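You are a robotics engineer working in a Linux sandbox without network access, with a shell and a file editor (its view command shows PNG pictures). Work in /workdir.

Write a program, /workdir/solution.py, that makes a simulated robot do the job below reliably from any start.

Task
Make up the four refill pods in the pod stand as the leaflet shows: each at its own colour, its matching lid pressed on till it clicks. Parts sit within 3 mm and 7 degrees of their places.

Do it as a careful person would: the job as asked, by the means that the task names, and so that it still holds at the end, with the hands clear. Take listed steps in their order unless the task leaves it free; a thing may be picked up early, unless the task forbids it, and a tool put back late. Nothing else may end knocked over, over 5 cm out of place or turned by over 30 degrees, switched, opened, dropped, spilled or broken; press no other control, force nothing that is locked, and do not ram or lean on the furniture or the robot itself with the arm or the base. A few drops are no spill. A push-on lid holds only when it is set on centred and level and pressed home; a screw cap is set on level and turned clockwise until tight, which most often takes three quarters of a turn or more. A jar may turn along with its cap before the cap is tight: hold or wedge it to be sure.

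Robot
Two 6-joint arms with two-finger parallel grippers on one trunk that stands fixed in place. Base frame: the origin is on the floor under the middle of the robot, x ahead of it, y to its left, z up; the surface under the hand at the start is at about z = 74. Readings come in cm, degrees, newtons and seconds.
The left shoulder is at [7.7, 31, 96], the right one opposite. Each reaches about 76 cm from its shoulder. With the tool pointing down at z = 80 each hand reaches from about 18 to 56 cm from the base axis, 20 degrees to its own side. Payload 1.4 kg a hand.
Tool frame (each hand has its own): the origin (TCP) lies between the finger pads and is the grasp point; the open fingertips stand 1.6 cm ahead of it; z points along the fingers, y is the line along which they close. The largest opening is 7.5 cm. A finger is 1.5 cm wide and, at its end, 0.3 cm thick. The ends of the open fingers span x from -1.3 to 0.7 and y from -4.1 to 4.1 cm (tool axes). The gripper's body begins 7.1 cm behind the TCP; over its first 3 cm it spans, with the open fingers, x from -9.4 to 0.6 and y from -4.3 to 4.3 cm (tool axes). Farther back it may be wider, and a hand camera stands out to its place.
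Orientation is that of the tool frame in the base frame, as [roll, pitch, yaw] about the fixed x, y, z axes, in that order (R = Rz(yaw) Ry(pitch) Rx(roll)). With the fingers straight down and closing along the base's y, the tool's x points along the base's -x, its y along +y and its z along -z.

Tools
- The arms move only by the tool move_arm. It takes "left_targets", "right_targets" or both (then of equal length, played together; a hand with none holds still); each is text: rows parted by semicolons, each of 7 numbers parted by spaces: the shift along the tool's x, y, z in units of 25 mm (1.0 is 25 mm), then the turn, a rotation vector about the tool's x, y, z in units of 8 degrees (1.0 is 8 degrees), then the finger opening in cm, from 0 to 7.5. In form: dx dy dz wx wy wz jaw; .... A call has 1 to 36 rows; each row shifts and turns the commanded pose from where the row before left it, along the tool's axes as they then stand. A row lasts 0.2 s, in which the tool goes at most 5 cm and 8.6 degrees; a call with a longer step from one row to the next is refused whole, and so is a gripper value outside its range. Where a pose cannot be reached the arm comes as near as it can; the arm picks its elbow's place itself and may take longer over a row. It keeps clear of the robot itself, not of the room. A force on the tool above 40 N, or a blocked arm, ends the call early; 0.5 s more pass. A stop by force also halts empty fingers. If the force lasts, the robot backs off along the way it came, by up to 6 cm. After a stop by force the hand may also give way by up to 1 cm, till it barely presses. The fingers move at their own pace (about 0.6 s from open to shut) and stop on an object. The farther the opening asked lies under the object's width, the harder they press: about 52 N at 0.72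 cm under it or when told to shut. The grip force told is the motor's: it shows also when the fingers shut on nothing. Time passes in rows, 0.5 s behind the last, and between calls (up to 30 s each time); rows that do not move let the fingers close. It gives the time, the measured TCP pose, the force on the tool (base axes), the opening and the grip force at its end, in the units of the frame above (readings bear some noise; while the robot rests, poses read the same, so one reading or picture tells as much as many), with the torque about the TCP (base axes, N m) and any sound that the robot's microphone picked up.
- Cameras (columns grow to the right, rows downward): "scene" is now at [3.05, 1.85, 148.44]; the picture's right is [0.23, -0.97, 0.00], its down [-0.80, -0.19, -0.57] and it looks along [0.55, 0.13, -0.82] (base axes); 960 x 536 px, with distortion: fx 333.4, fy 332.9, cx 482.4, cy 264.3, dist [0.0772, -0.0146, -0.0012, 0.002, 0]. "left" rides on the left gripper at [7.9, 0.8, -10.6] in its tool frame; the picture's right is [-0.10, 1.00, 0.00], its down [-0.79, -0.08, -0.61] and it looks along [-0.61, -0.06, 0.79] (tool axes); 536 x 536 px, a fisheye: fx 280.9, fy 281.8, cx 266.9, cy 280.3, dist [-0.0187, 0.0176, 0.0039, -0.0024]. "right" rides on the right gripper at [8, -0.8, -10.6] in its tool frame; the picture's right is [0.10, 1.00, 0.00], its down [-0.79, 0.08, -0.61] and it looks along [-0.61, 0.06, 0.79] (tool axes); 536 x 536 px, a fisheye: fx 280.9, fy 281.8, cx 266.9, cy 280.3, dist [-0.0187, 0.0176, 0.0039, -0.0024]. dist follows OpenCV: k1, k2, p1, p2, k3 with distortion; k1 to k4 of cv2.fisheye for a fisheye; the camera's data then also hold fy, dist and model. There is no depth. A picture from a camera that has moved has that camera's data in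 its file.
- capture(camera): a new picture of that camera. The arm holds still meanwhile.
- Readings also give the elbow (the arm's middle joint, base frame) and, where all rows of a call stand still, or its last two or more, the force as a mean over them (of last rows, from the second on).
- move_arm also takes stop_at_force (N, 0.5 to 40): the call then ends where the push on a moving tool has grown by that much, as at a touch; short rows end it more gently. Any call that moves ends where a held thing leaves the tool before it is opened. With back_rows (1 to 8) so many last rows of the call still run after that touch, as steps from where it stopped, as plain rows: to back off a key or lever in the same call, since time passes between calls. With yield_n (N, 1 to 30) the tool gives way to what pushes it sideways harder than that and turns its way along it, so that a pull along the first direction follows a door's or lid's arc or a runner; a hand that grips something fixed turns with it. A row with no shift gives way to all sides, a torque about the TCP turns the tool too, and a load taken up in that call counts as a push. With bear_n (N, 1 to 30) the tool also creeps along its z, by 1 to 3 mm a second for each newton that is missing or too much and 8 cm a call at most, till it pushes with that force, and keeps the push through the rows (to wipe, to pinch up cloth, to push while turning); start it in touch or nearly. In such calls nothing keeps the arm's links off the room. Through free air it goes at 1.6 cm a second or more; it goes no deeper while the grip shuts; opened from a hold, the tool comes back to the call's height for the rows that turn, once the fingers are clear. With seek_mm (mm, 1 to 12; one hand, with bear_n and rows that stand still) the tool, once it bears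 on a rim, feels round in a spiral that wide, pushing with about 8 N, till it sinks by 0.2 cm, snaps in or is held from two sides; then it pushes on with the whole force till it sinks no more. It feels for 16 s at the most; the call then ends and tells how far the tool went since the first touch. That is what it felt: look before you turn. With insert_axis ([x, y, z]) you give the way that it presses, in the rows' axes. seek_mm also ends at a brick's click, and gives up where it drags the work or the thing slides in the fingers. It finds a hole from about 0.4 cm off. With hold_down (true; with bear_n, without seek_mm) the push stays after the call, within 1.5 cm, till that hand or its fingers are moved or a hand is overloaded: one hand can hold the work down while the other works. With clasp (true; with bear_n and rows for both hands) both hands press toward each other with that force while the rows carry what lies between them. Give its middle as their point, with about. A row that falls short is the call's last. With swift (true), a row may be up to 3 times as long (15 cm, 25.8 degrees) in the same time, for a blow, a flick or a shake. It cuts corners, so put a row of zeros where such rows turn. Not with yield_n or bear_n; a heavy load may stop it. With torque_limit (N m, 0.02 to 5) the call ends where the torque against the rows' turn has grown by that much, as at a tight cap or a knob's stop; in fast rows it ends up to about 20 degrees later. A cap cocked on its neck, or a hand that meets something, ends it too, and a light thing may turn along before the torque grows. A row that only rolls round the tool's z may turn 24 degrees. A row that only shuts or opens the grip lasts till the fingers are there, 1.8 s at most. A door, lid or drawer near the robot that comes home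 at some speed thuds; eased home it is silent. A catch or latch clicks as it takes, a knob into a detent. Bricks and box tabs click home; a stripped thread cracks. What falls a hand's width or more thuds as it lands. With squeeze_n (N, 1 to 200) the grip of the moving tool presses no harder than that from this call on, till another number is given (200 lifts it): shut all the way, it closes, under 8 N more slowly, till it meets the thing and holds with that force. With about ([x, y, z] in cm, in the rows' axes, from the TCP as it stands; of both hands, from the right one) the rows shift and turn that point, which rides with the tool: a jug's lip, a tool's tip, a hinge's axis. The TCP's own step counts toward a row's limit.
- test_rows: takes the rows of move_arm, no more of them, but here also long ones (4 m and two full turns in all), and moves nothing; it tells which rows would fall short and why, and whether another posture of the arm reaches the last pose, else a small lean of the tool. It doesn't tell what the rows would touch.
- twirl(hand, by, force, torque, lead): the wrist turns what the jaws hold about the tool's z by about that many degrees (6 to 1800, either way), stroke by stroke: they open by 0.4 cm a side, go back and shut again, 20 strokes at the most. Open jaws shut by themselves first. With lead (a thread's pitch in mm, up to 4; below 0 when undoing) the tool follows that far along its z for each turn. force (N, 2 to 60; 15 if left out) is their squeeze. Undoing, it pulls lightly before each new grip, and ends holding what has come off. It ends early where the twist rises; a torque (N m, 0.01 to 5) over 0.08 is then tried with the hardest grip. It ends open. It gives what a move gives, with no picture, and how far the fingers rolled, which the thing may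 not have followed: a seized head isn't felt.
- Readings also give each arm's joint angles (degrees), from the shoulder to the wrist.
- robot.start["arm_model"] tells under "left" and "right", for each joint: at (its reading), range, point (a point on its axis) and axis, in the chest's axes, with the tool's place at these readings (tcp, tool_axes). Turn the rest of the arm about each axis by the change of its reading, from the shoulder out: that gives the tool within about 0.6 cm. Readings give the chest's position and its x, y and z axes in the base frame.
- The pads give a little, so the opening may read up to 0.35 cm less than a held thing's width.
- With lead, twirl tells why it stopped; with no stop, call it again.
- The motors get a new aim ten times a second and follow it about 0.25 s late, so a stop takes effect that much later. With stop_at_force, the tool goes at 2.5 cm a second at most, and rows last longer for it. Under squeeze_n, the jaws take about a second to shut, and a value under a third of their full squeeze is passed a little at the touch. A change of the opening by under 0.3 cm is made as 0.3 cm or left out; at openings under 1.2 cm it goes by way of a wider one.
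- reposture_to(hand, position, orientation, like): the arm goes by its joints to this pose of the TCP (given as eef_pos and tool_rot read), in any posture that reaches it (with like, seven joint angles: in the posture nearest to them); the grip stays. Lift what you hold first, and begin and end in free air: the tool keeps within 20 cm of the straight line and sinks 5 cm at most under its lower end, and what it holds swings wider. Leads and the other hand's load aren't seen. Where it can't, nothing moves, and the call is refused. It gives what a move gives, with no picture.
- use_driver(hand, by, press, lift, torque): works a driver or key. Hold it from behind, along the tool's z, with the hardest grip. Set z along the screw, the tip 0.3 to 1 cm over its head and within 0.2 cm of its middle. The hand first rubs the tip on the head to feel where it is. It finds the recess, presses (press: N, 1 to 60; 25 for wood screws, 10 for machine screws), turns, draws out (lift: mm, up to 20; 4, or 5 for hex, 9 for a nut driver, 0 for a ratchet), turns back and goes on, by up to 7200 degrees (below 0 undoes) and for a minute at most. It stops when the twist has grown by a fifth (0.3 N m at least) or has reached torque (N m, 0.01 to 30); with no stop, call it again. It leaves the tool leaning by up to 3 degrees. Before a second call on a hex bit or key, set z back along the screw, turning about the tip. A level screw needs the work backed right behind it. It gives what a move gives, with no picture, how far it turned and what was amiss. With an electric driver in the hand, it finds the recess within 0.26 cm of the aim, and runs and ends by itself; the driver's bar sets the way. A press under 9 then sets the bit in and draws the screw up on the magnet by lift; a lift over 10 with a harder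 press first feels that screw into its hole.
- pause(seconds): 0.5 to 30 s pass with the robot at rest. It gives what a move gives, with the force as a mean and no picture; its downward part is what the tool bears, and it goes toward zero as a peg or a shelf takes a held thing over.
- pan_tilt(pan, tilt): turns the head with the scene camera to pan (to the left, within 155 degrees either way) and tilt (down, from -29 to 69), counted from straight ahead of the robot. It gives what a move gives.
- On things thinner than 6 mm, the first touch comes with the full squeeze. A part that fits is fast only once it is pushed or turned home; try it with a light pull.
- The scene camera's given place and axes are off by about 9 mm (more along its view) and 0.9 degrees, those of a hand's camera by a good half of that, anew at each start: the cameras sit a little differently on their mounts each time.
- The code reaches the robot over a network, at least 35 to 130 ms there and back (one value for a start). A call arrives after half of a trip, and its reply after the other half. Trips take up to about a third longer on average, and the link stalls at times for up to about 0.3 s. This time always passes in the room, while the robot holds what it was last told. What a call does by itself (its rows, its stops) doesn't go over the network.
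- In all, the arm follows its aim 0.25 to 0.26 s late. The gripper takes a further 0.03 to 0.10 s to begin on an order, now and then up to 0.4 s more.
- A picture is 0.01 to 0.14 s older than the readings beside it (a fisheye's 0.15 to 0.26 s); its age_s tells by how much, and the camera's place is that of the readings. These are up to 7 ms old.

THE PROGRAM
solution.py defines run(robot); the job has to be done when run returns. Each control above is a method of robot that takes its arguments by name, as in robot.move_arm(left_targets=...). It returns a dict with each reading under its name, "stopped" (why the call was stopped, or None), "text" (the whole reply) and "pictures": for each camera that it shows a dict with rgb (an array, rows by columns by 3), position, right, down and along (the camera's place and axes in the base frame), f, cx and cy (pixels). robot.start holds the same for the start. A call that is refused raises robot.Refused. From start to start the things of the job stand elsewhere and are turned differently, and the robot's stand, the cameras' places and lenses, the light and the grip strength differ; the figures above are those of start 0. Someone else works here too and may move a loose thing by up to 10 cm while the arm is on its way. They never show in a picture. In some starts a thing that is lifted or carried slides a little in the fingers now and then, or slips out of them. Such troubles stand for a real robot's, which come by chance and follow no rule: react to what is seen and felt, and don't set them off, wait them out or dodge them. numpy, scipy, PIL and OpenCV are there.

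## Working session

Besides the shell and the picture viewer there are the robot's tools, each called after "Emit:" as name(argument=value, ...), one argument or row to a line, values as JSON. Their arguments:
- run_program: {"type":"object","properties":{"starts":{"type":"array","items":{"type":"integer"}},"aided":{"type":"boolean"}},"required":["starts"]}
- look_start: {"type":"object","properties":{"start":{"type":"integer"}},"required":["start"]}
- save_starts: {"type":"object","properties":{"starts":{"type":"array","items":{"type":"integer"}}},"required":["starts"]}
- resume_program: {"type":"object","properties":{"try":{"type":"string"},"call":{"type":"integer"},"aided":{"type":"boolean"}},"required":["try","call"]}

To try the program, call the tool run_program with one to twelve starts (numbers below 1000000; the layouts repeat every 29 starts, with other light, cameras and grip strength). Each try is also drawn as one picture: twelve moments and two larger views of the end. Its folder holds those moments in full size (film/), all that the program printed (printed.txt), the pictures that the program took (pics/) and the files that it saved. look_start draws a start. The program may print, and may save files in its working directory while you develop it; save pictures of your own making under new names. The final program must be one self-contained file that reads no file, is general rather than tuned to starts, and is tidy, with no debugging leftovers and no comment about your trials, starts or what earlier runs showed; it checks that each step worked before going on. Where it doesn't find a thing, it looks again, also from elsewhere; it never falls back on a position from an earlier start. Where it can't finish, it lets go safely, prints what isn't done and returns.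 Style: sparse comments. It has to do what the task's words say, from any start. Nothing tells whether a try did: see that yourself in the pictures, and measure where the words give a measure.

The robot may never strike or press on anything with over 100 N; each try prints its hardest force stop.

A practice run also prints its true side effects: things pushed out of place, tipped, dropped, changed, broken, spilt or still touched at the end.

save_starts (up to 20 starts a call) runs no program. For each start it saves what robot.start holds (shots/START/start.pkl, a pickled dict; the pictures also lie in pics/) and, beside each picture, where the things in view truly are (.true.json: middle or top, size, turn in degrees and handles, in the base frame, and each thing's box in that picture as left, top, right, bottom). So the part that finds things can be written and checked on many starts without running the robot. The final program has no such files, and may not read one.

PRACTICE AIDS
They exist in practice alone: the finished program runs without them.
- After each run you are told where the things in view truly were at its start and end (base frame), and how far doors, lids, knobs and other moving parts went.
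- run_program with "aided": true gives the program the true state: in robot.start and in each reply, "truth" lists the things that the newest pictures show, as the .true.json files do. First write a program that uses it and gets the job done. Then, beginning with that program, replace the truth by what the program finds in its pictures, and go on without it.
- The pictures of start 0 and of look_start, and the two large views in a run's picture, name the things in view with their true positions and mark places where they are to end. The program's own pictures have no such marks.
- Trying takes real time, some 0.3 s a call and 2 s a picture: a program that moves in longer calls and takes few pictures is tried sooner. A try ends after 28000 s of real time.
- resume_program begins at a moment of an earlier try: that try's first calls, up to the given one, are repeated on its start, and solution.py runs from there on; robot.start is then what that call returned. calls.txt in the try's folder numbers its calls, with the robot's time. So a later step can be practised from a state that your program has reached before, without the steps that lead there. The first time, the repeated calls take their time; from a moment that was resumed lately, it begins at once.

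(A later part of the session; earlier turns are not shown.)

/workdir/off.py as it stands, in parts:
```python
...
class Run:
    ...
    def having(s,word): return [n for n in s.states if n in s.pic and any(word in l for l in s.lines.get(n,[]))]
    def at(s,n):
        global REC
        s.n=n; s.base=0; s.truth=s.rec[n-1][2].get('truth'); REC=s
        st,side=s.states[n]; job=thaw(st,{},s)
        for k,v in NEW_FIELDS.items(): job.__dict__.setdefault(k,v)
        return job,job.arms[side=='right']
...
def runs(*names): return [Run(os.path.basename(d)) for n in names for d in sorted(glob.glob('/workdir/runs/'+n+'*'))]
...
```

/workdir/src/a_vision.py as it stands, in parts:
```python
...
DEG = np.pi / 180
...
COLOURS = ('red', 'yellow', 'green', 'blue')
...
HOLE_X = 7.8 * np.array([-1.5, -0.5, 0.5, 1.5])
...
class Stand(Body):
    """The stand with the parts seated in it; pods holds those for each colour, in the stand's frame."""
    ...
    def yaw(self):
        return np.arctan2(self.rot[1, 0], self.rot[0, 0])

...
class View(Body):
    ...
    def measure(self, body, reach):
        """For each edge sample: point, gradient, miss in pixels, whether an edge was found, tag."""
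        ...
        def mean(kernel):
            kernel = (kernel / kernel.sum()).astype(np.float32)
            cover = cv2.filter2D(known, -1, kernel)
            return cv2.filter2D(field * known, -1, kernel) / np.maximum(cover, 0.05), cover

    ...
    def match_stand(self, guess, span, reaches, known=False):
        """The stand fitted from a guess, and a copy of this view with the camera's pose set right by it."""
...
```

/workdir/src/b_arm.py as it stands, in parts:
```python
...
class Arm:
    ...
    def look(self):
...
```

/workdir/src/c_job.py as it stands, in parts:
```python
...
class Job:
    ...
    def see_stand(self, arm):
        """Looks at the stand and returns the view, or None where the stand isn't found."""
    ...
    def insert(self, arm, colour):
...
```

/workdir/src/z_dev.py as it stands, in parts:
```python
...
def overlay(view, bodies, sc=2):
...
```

View /workdir/tmp/a.png

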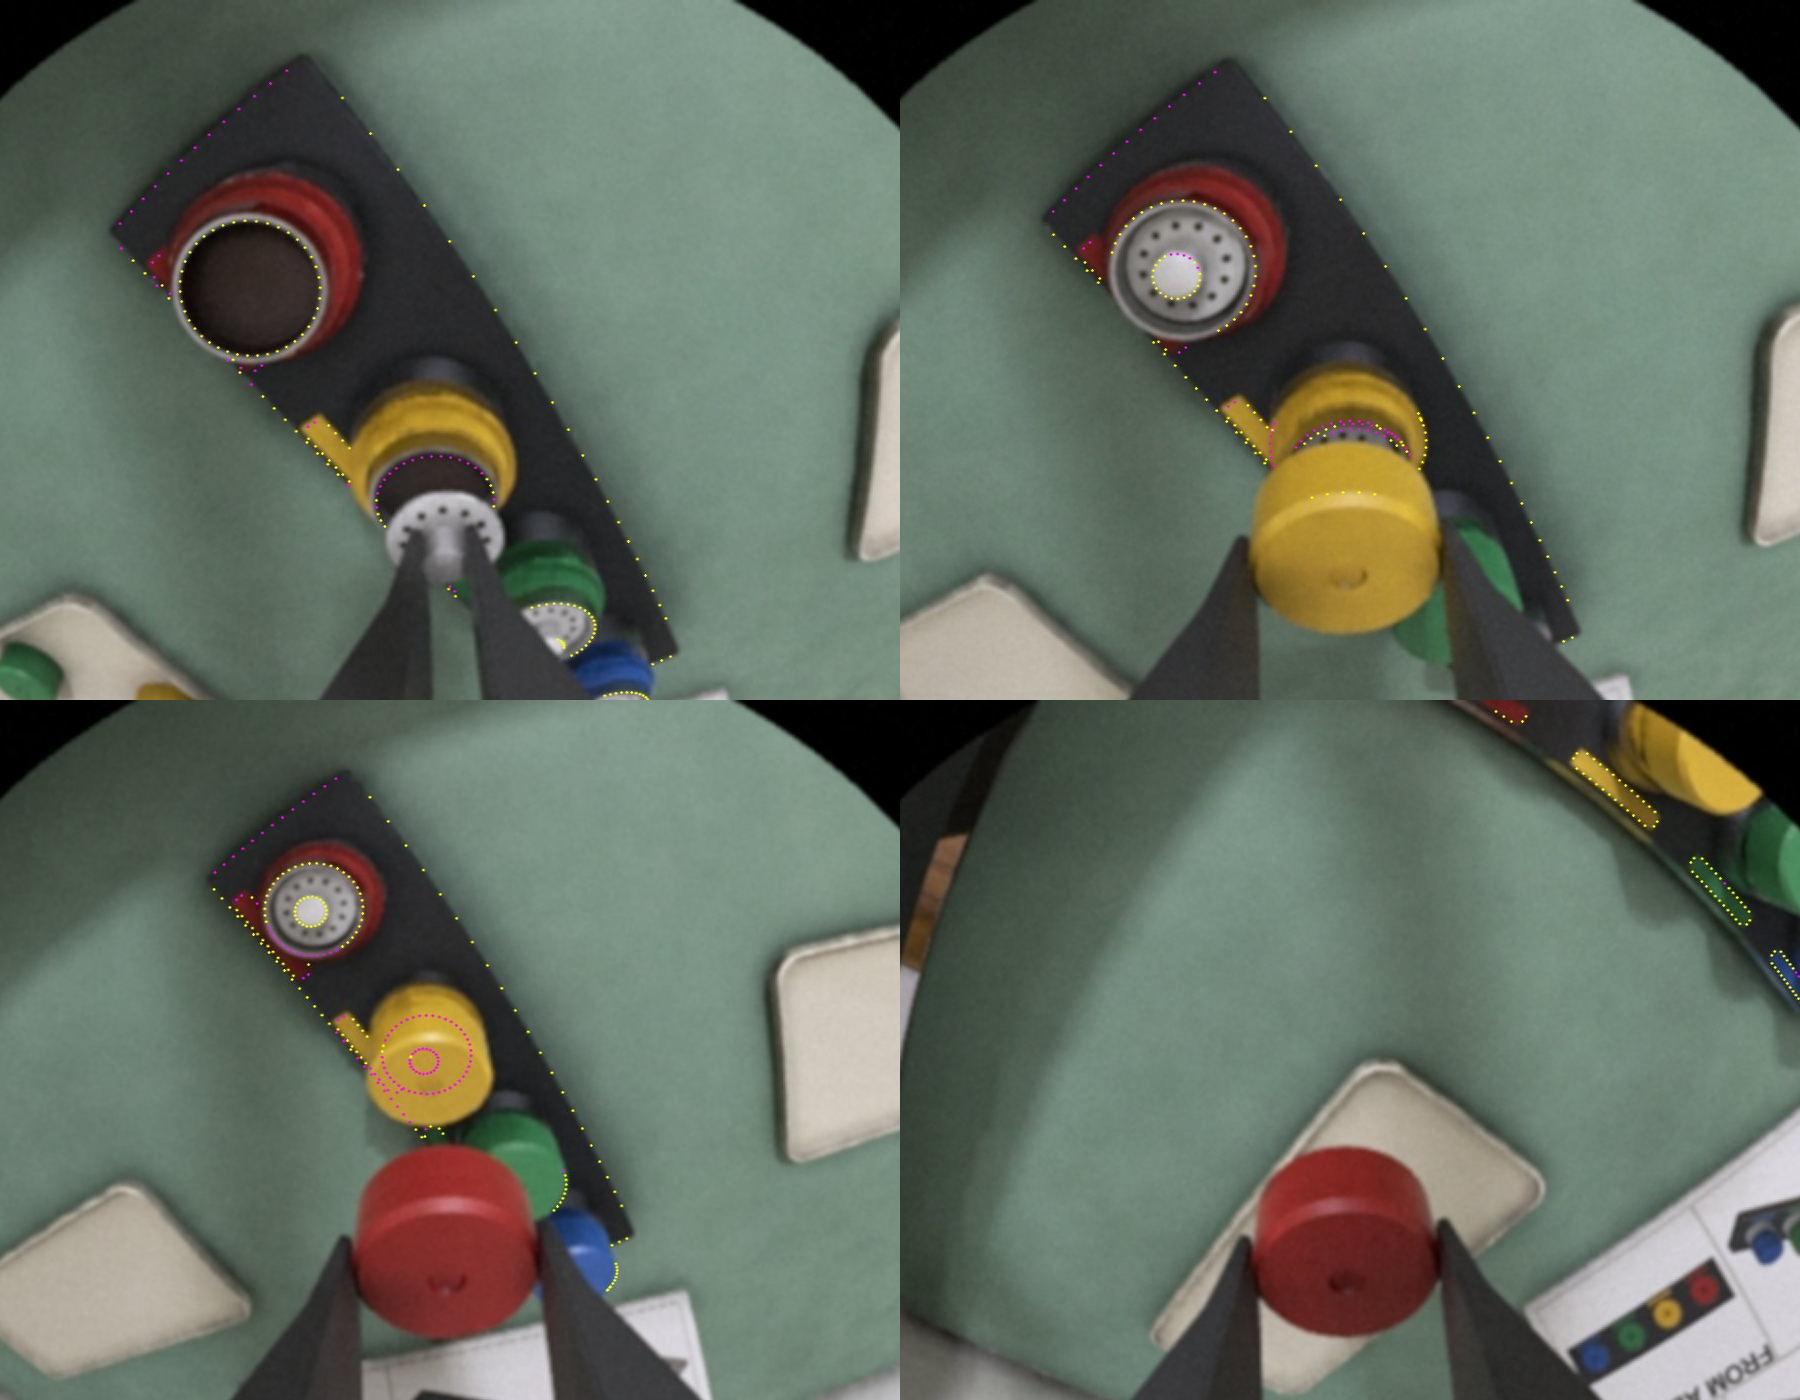

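```bash
cd /workdir; grep "stand\|pod red\|pod basket\|PLAN" runs/011_start6/debug.txt | sed -n '14,48p' | cut -c1-150; python3 - <<'E'
import sys; sys.path.insert(0,'/workdir')
from off import *
r=Run('011_start6')
prev=None
for n in sorted(r.states):
    job,arm=r.at(n)
    s=str([[(p.pos[:2]-[x,0]).round(2).tolist() for p in job.pods[c]] for c,x in zip(COLOURS,HOLE_X)])
    if s!=prev and n<360 and n>100: print(n,s)
    prev=s
E
```

```text
#58 pod red cup [29.68 19.98 76.06] lean [ 0.06 -0.45] m 0.92 86 moved [-0.02  0.02  0.02] TRUE [30.2, 20.2] [76.0, 79.5] tilt 0
#58 PLAN left basket [49.89 67.96 74.36] -> blue tilt 28.0 swing 0.0 t None
#65 stand [41.43 22.07 74.  ] 12.32 m 0.89 186 moved [-0.02  0.07  0.03] [ 0.29 -0.18 -0.21]
#73 stand [41.4  21.97 74.01] 12.06 m 0.95 172 moved [-0.    0.02 -0.08] [ 0.04 -0.08  0.01]
#73 pod basket [52.85 24.45 76.37] lean [-1.17  0.47] m 0.96 85 moved [-0.02  0.02  0.03] TRUE [53.2, 24.5] [76.3, 80.1] tilt 0
#73 PLAN left basket [49.54 51.   74.51] -> green tilt 8.0 swing 0.0 t None
#80 stand [41.24 22.16 73.99] 12.17 m 0.86 244 moved [ 0.02 -0.02  0.06] [-0.36 -0.13 -0.04]
#90 stand [41.26 22.07 74.  ] 11.87 m 0.89 286 moved [ 0.    0.01 -0.01] [-0.33 -0.08 -0.  ]
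#90 pod basket [45.06 22.95 76.41] lean [-0.86  0.18] m 1.0 85 moved [-0.05  0.01  0.09] TRUE [45.5, 23.0] [76.3, 80.1] tilt 0
#90 PLAN left basket [42.16 59.12 74.66] -> yellow tilt 8.0 swing 0.0 t None
#97 stand [41.23 22.19 74.  ] 11.8 m 0.74 223 moved [ 0.01 -0.01  0.04] [-0.02 -0.11  0.  ]
#105 stand [41.27 22.28 74.  ] 11.94 m 0.82 271 moved [-0.01 -0.01 -0.05] [ 0.17 -0.05 -0.  ]
#105 pod basket [37.51 21.51 76.39] lean [-1.07  0.22] m 0.95 85 moved [-0.02  0.02  0.06] TRUE [37.9, 21.6] [76.3, 80.1] tilt 0
#105 PLAN left basket [43.16 44.32 74.28] -> red tilt 8.0 swing 0.0 t None
#112 stand [41.23 22.26 74.  ] 11.8 m 0.8 144 moved [0.   0.01 0.01] [0.21 0.05 0.02]
#112 pod red cup [29.76 19.93 76.03] lean [-0.01 -0.  ] m 0.88 43 moved [0.   0.02 0.  ] TRUE [30.2, 20.2] [76.0, 79.5] tilt 0
#122 stand [41.37 22.16 74.  ] 12.13 m 0.94 142 moved [-0.01  0.01  0.05] [-0.15  0.06 -0.02]
#122 pod basket [29.89 19.73 76.46] lean [-1.11  0.88] m 0.99 85 moved [-0.09  0.02  0.14] TRUE [30.3, 20.1] [76.3, 80.1] tilt 0
#125 PLAN left disc [42.36  2.85 73.97] -> blue tilt 8.0 swing 0.0 t None
#128 PLAN left disc [47.55  5.98 73.93] -> blue tilt 8.0 swing 0.0 t None
#130 PLAN left disc [50.38  7.77 73.94] -> blue tilt 8.0 swing 0.0 t None
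#137 stand [41.11 22.06 73.99] 12.12 m 0.94 146 moved [0.03 0.02 0.15] [-0.31 -0.27 -0.01]
#137 pod basket [52.51 24.6  76.31] lean [ 0.04 -0.01] m 0.94 53 moved [-0.05  0.06  0.  ] TRUE [53.2, 24.5] [76.3, 80.1] tilt 0
#146 stand [41.22 22.13 74.  ] 12.16 m 0.93 211 moved [-0.01  0.   -0.03] [-0.33 -0.01 -0.01]
#146 PLAN right disc [ 50.21 -10.92  74.39] -> [32.  0. 74.] tilt 8.0 swing 0.0 t None
#160 PLAN left disc [32.  0. 74.] -> green tilt 8.0 swing 0.0 t 268.4
#168 stand [41.25 22.15 73.99] 11.88 m 0.82 168 moved [-0.   -0.    0.06] [-0.02 -0.2   0.02]
#168 pod basket [45.   22.98 76.32] lean [0.01 0.02] m 1.0 50 moved [-0.04 -0.06  0.  ] TRUE [45.5, 23.0] [76.3, 80.1] tilt 0
#175 stand [41.24 22.16 74.01] 11.89 m 0.86 255 moved [ 0.01 -0.   -0.12] [-0.06 -0.13  0.  ]
#175 PLAN right disc [ 43.85 -19.3   74.42] -> [32.  0. 74.] tilt 8.0 swing 0.0 t None
#187 PLAN left disc [32.  0. 74.] -> yellow tilt 8.0 swing 0.0 t 315.0
#195 stand [41.34 22.18 74.  ] 12.07 m 0.52 201 moved [-0.01  0.    0.03] [ 0.08 -0.2  -0.01]
#197 stand [41.31 22.28 74.  ] 12.23 m 0.75 351 moved [-0.01 -0.01  0.02] [ 0.05  0.05 -0.02]
#199 stand [41.27 22.21 73.99] 12.1 m 0.52 186 moved [-0.    0.    0.08] [ 0.08 -0.17  0.  ]
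#201 stand [41.29 22.32 74.  ] 12.26 m 0.76 363 moved [ 0. -0.  0.] [ 0.05  0.04 -0.  ]
105 [[[-0.01, 0.05]], [[0.02, 0.02], [0.02, 0.02]], [[-0.01, 0.09], [-0.0, 0.08]], [[-0.03, 0.05], [0.02, 0.03]]]
107 [[[-0.01, 0.05]], [[0.02, 0.02], [0.06, 0.02]], [[-0.01, 0.09], [-0.0, 0.08]], [[-0.03, 0.05], [0.02, 0.03]]]
122 [[[-0.01, 0.07], [-0.01, 0.07]], [[0.02, 0.02], [0.06, 0.02]], [[-0.01, 0.09], [-0.0, 0.08]], [[-0.03, 0.05], [0.02, 0.03]]]
125 [[[-0.01, 0.07], [-0.03, 0.03]], [[0.02, 0.02], [0.06, 0.02]], [[-0.01, 0.09], [-0.0, 0.08]], [[-0.03, 0.05], [0.02, 0.03]]]
146 [[[-0.01, 0.07], [-0.03, 0.03]], [[0.02, 0.02], [0.06, 0.02]], [[-0.01, 0.09], [-0.0, 0.08]], [[-0.04, 0.1], [-0.02, 0.1], [-0.02, 0.1]]]
149 [[[-0.01, 0.07], [-0.03, 0.03]], [[0.02, 0.02], [0.06, 0.02]], [[-0.01, 0.09], [-0.0, 0.08]], [[-0.04, 0.1], [-0.02, 0.1], [0.02, 0.1]]]
175 [[[-0.01, 0.07], [-0.03, 0.03]], [[0.02, 0.02], [0.06, 0.02]], [[-0.01, 0.09], [-0.05, 0.04], [-0.06, 0.04]], [[-0.04, 0.1], [-0.02, 0.1], [0.02, 0.1]]]
178 [[[-0.01, 0.07], [-0.03, 0.03]], [[0.02, 0.02], [0.06, 0.02]], [[-0.01, 0.09], [-0.05, 0.04], [0.05, -0.01]], [[-0.04, 0.1], [-0.02, 0.1], [0.02, 0.1]]]
220 [[[-0.01, 0.07], [-0.03, 0.03]], [[-0.03, 0.05], [-0.07, 0.06], [-0.07, 0.07]], [[-0.01, 0.09], [-0.05, 0.04], [0.05, -0.01]], [[-0.04, 0.1], [-0.02, 0.1], [0.02, 0.1]]]
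225 [[[-0.01, 0.07], [-0.03, 0.03]], [[-0.03, 0.05], [-0.07, 0.06], [-0.12, -0.03]], [[-0.01, 0.09], [-0.05, 0.04], [0.05, -0.01]], [[-0.04, 0.1], [-0.02, 0.1], [0.02, 0.1]]]
250 [[[-0.05, 0.06], [-0.06, 0.04], [-0.06, 0.04]], [[-0.03, 0.05], [-0.07, 0.06], [-0.12, -0.03]], [[-0.01, 0.09], [-0.05, 0.04], [0.05, -0.01]], [[-0.04, 0.1], [-0.02, 0.1], [0.02, 0.1]]]
253 [[[-0.05, 0.06], [-0.06, 0.04], [-0.1, 0.06]], [[-0.03, 0.05], [-0.07, 0.06], [-0.12, -0.03]], [[-0.01, 0.09], [-0.05, 0.04], [0.05, -0.01]], [[-0.04, 0.1], [-0.02, 0.1], [0.02, 0.1]]]
282 [[[-0.05, 0.06], [-0.06, 0.04], [-0.1, 0.06]], [[-0.03, 0.05], [-0.07, 0.06], [-0.12, -0.03]], [[-0.01, 0.09], [-0.05, 0.04], [0.05, -0.01]], [[-0.04, 0.1], [-0.02, 0.1], [0.02, 0.1], [-0.04, 0.1]]]
322 [[[-0.05, 0.06], [-0.06, 0.04], [-0.1, 0.06]], [[-0.03, 0.05], [-0.07, 0.06], [-0.12, -0.03]], [[-0.01, 0.09], [-0.05, 0.04], [0.05, -0.01], [-0.01, 0.09]], [[-0.04, 0.1], [-0.02, 0.1], [0.02, 0.1], [-0.04, 0.1]]]
359 [[[-0.05, 0.06], [-0.06, 0.04], [-0.1, 0.06]], [[-0.03, 0.05], [-0.07, 0.06], [-0.12, -0.03], [-0.03, 0.05]], [[-0.01, 0.09], [-0.05, 0.04], [0.05, -0.01], [-0.01, 0.09]], [[-0.04, 0.1], [-0.02, 0.1], [0.02, 0.1], [-0.04, 0.1]]]
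```

```bash
cd /workdir; cat > tmp/t14.py <<'E'
import sys; sys.path.insert(0,'/workdir')
from off import *
r=Run('011_start6')
print({k:v for k,v in r.start['pictures']['left'].items() if k!='rgb'})
for n in (122,195,197,352,439,441):
    job,arm=r.at(n)
    if n==122: print(arm.lens_fits, np.sqrt(np.diag(arm.errors_cov)), arm.errors)
    for infl,fs in ((0,1),(1,1),(1,.99),(1,1.01)):
        v=job.look(arm); v.cov=v.cov+infl*np.diag([.3]*3+[1.5*DEG]*3)**2; v.focal=v.focal*fs
        g=Stand(job.stand.pos,job.stand.yaw(),job.pods); g.slack[[0,1,5]]=.4,.4,1.5*DEG
        s,w=v.match_stand(g,0,(6,6,6),True)
        print(n,infl,fs,'m%.2f'%s.match,s.pos[:2],w.moved[:3],w.moved[3:]/DEG)
E
python3 tmp/t14.py
```

```text
{'position': array([ 19.25,  45.84, 107.15]), 'right': array([0.1 , 1.  , 0.01]), 'down': array([ 0.79, -0.08,  0.61]), 'along': array([ 0.61, -0.05, -0.79]), 'f': 280.9, 'cx': 266.9, 'cy': 280.3, 'fy': 281.8, 'dist': array([-0.02,  0.02,  0.  , -0.  ]), 'model': 'fisheye', 'age_s': 0.25}
[array([  8.64,   0.54, -10.4 ,  -0.  ,   0.  ,   0.  ]), array([  8.65,   0.54, -10.38,  -0.  ,   0.  ,   0.  ]), array([  8.64,   0.55, -10.39,  -0.  ,   0.  ,   0.  ])] [0.01 0.01 0.01 0.01 0.01 0.01 0.   0.01 0.01 0.23 0.3  0.25 0.01 0.01 0.01] [-0.01 -0.01 -0.01  0.05 -0.02 -0.03 -0.01  0.01 -0.   -0.04 -0.22 -0.35 -0.   -0.    0.  ]
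122 0 1 m0.94 [41.37 22.16] [-0.01  0.01  0.05] [-0.15  0.06 -0.02]
122 1 1 m0.94 [41.32 22.19] [-0.06  0.06  0.07] [-0.24  0.08 -0.05]
122 1 0.99 m0.89 [41.24 22.22] [-0.01  0.03 -0.09] [-0.42  0.13 -0.19]
122 1 1.01 m0.93 [41.41 22.16] [-0.12  0.08  0.24] [-0.07  0.04  0.09]
195 0 1 m0.52 [41.34 22.18] [-0.01  0.    0.03] [ 0.08 -0.19 -0.01]
195 1 1 m0.52 [41.31 22.17] [-0.04 -0.01  0.02] [ 0.12 -0.26 -0.08]
195 1 0.99 m0.51 [41.25 22.19] [-0.   -0.02 -0.1 ] [-0.05 -0.2  -0.13]
195 1 1.01 m0.55 [41.37 22.14] [-0.09  0.01  0.16] [ 0.19 -0.33 -0.02]
197 0 1 m0.75 [41.31 22.28] [-0.01 -0.01  0.02] [ 0.05  0.05 -0.02]
197 1 1 m0.75 [41.28 22.24] [-0.02 -0.05  0.  ] [ 0.11  0.05 -0.22]
197 1 0.99 m0.76 [41.17 22.26] [ 0.05 -0.07 -0.14] [ 0.02  0.17 -0.28]
197 1 1.01 m0.81 [41.39 22.21] [-0.1  -0.03  0.18] [ 0.17  0.01 -0.18]
352 0 1 m0.57 [41.36 22.1 ] [0.   0.01 0.05] [-0.29 -0.39  0.01]
352 1 1 m0.59 [41.41 22.12] [-0.02  0.06  0.04] [-0.43 -1.26  0.26]
352 1 0.99 m0.54 [41.33 22.16] [ 0.04  0.04 -0.1 ] [-0.52 -0.9   0.13]
352 1 1.01 m0.68 [41.49 22.09] [-0.06  0.08  0.19] [-0.35 -1.36  0.33]
439 0 1 m0.42 [41.39 22.22] [-0.   -0.01  0.03] [-0.17 -0.4  -0.01]
439 1 1 m0.49 [41.46 22.16] [-0.06 -0.04 -0.1 ] [-0.32 -0.97 -0.04]
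439 1 0.99 m0.45 [41.35 22.18] [ 0.01 -0.05 -0.26] [-0.49 -0.91 -0.09]
439 1 1.01 m0.54 [41.56 22.13] [-0.12 -0.02  0.09] [-0.21 -0.98  0.01]
441 0 1 m0.53 [41.21 22.07] [0.   0.01 0.11] [-0.22 -0.39 -0.01]
441 1 1 m0.55 [41.35 22.03] [0.01 0.04 0.11] [-0.5  -0.79 -0.08]
441 1 0.99 m0.53 [41.27 22.06] [ 0.06  0.02 -0.05] [-0.72 -0.86 -0.19]
441 1 1.01 m0.62 [41.42 22.  ] [-0.04  0.06  0.28] [-0.27 -0.71  0.03]
```

```bash
cd /workdir; cat > tmp/t15.py <<'E'
import sys; sys.path.insert(0,'/workdir')
from off import *
np.set_printoptions(precision=4)
for r in runs(*sys.argv[1:]):
    p=r.start['pictures']['left']; print(r.name,p['f'],p['fy'],p['cx'],p['cy'],p['dist'],p['rgb'].shape,end=' ')
    res={}
    V=[]
    for n in r.having('stand')[1::3]:
        job,arm=r.at(n)
        if arm.side=='left' and job.stand:
            v=job.see_stand(arm)
            if v: V.append((job,v))
    for fs in (.98,.99,1,1.01,1.02,1.03):
        m=[]
        for job,v0 in V:
            v=copy(v0); v.cov=np.diag([.5]*3+[2*DEG]*3)**2; v.focal=v.focal*fs; v.moved=np.zeros(6)
            g=Stand(job.stand.pos,job.stand.yaw(),job.pods); g.slack[[0,1,5]]=.4,.4,1.5*DEG
            s,w=v.match_stand(g,0,(5,),True)
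            _,_,miss,f,_=w.measure(s,2); m.append(np.minimum(np.abs(miss[f]),1.5).mean())
        res[fs]=round(float(np.mean(m)),3)
    print(res)
E
(python3 tmp/t15.py 011_start6 011_start2 011_start11 011_start14 > tmp/o1.txt &  python3 tmp/t15.py 011_start5 011_start8 010_start25 010_start13 > tmp/o2.txt; wait); cat tmp/o1.txt tmp/o2.txt
```

```text
011_start6 280.9 281.8 266.9 280.3 [-0.0187  0.0176  0.0039 -0.0024] (536, 536, 3) {0.98: 0.43, 0.99: 0.391, 1: 0.39, 1.01: 0.403, 1.02: 0.438, 1.03: 0.482}
011_start2 280.9 281.8 266.9 280.3 [-0.0187  0.0176  0.0039 -0.0024] (536, 536, 3) {0.98: 0.354, 0.99: 0.333, 1: 0.337, 1.01: 0.35, 1.02: 0.376, 1.03: 0.396}
011_start11 280.9 281.8 266.9 280.3 [-0.0187  0.0176  0.0039 -0.0024] (536, 536, 3) {0.98: 0.382, 0.99: 0.364, 1: 0.35, 1.01: 0.337, 1.02: 0.339, 1.03: 0.351}
011_start14 280.9 281.8 266.9 280.3 [-0.0187  0.0176  0.0039 -0.0024] (536, 536, 3) {0.98: 0.383, 0.99: 0.372, 1: 0.371, 1.01: 0.382, 1.02: 0.397, 1.03: 0.423}
011_start5 280.9 281.8 266.9 280.3 [-0.0187  0.0176  0.0039 -0.0024] (536, 536, 3) {0.98: 0.358, 0.99: 0.349, 1: 0.349, 1.01: 0.35, 1.02: 0.359, 1.03: 0.368}
011_start8 280.9 281.8 266.9 280.3 [-0.0187  0.0176  0.0039 -0.0024] (536, 536, 3) {0.98: 0.36, 0.99: 0.342, 1: 0.337, 1.01: 0.351, 1.02: 0.368, 1.03: 0.396}
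010_start25 280.9 281.8 266.9 280.3 [-0.0187  0.0176  0.0039 -0.0024] (536, 536, 3) {0.98: 0.329, 0.99: 0.324, 1: 0.317, 1.01: 0.313, 1.02: 0.323, 1.03: 0.34}
010_start13 280.9 281.8 266.9 280.3 [-0.0187  0.0176  0.0039 -0.0024] (536, 536, 3) {0.98: 0.371, 0.99: 0.369, 1: 0.362, 1.01: 0.367, 1.02: 0.373, 1.03: 0.388}
```

```bash
cd /workdir; cat > tmp/t16.py <<'E'
import sys; sys.path.insert(0,'/workdir')
from off import *
r=Run('011_start6'); ims=[]
le=Stand.local_edges
def nopods(self,eye):
    e=le(self,eye); return e[np.isin(e[:,12],(30,40))]
for n in (195,439):
    job,arm=r.at(n); v=job.look(arm); v.cov=v.cov+np.diag([.3]*3+[1.5*DEG]*3)**2
    g=Stand(job.stand.pos,job.stand.yaw(),job.pods); g.slack[[0,1,5]]=.4,.4,1.5*DEG
    Stand.local_edges=nopods
    s,w=v.match_stand(g,0,(6,6,6),True); print(s.match,s.pos,w.moved[:3],w.moved[3:]/DEG)
    Stand.local_edges=le
    im=overlay(w,[s],4)
    ims.append(im[60:1360,380:1580] if n==195 else cv2.resize(im[100:1140,560:1520],(1200,1300)))
cv2.imwrite('/workdir/tmp/a.png',cv2.resize(np.hstack(ims),None,fx=.8,fy=.8,interpolation=cv2.INTER_AREA))
E
python3 tmp/t16.py
```

```text
0.5985402404657945 [41.13 22.1  74.  ] [0.07 0.03 0.09] [-0.15  0.28 -0.04]
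0.6390551235024534 [41.15 22.31 74.  ] [ 0.13 -0.13 -0.15] [ 0.56  0.04 -0.18]
```

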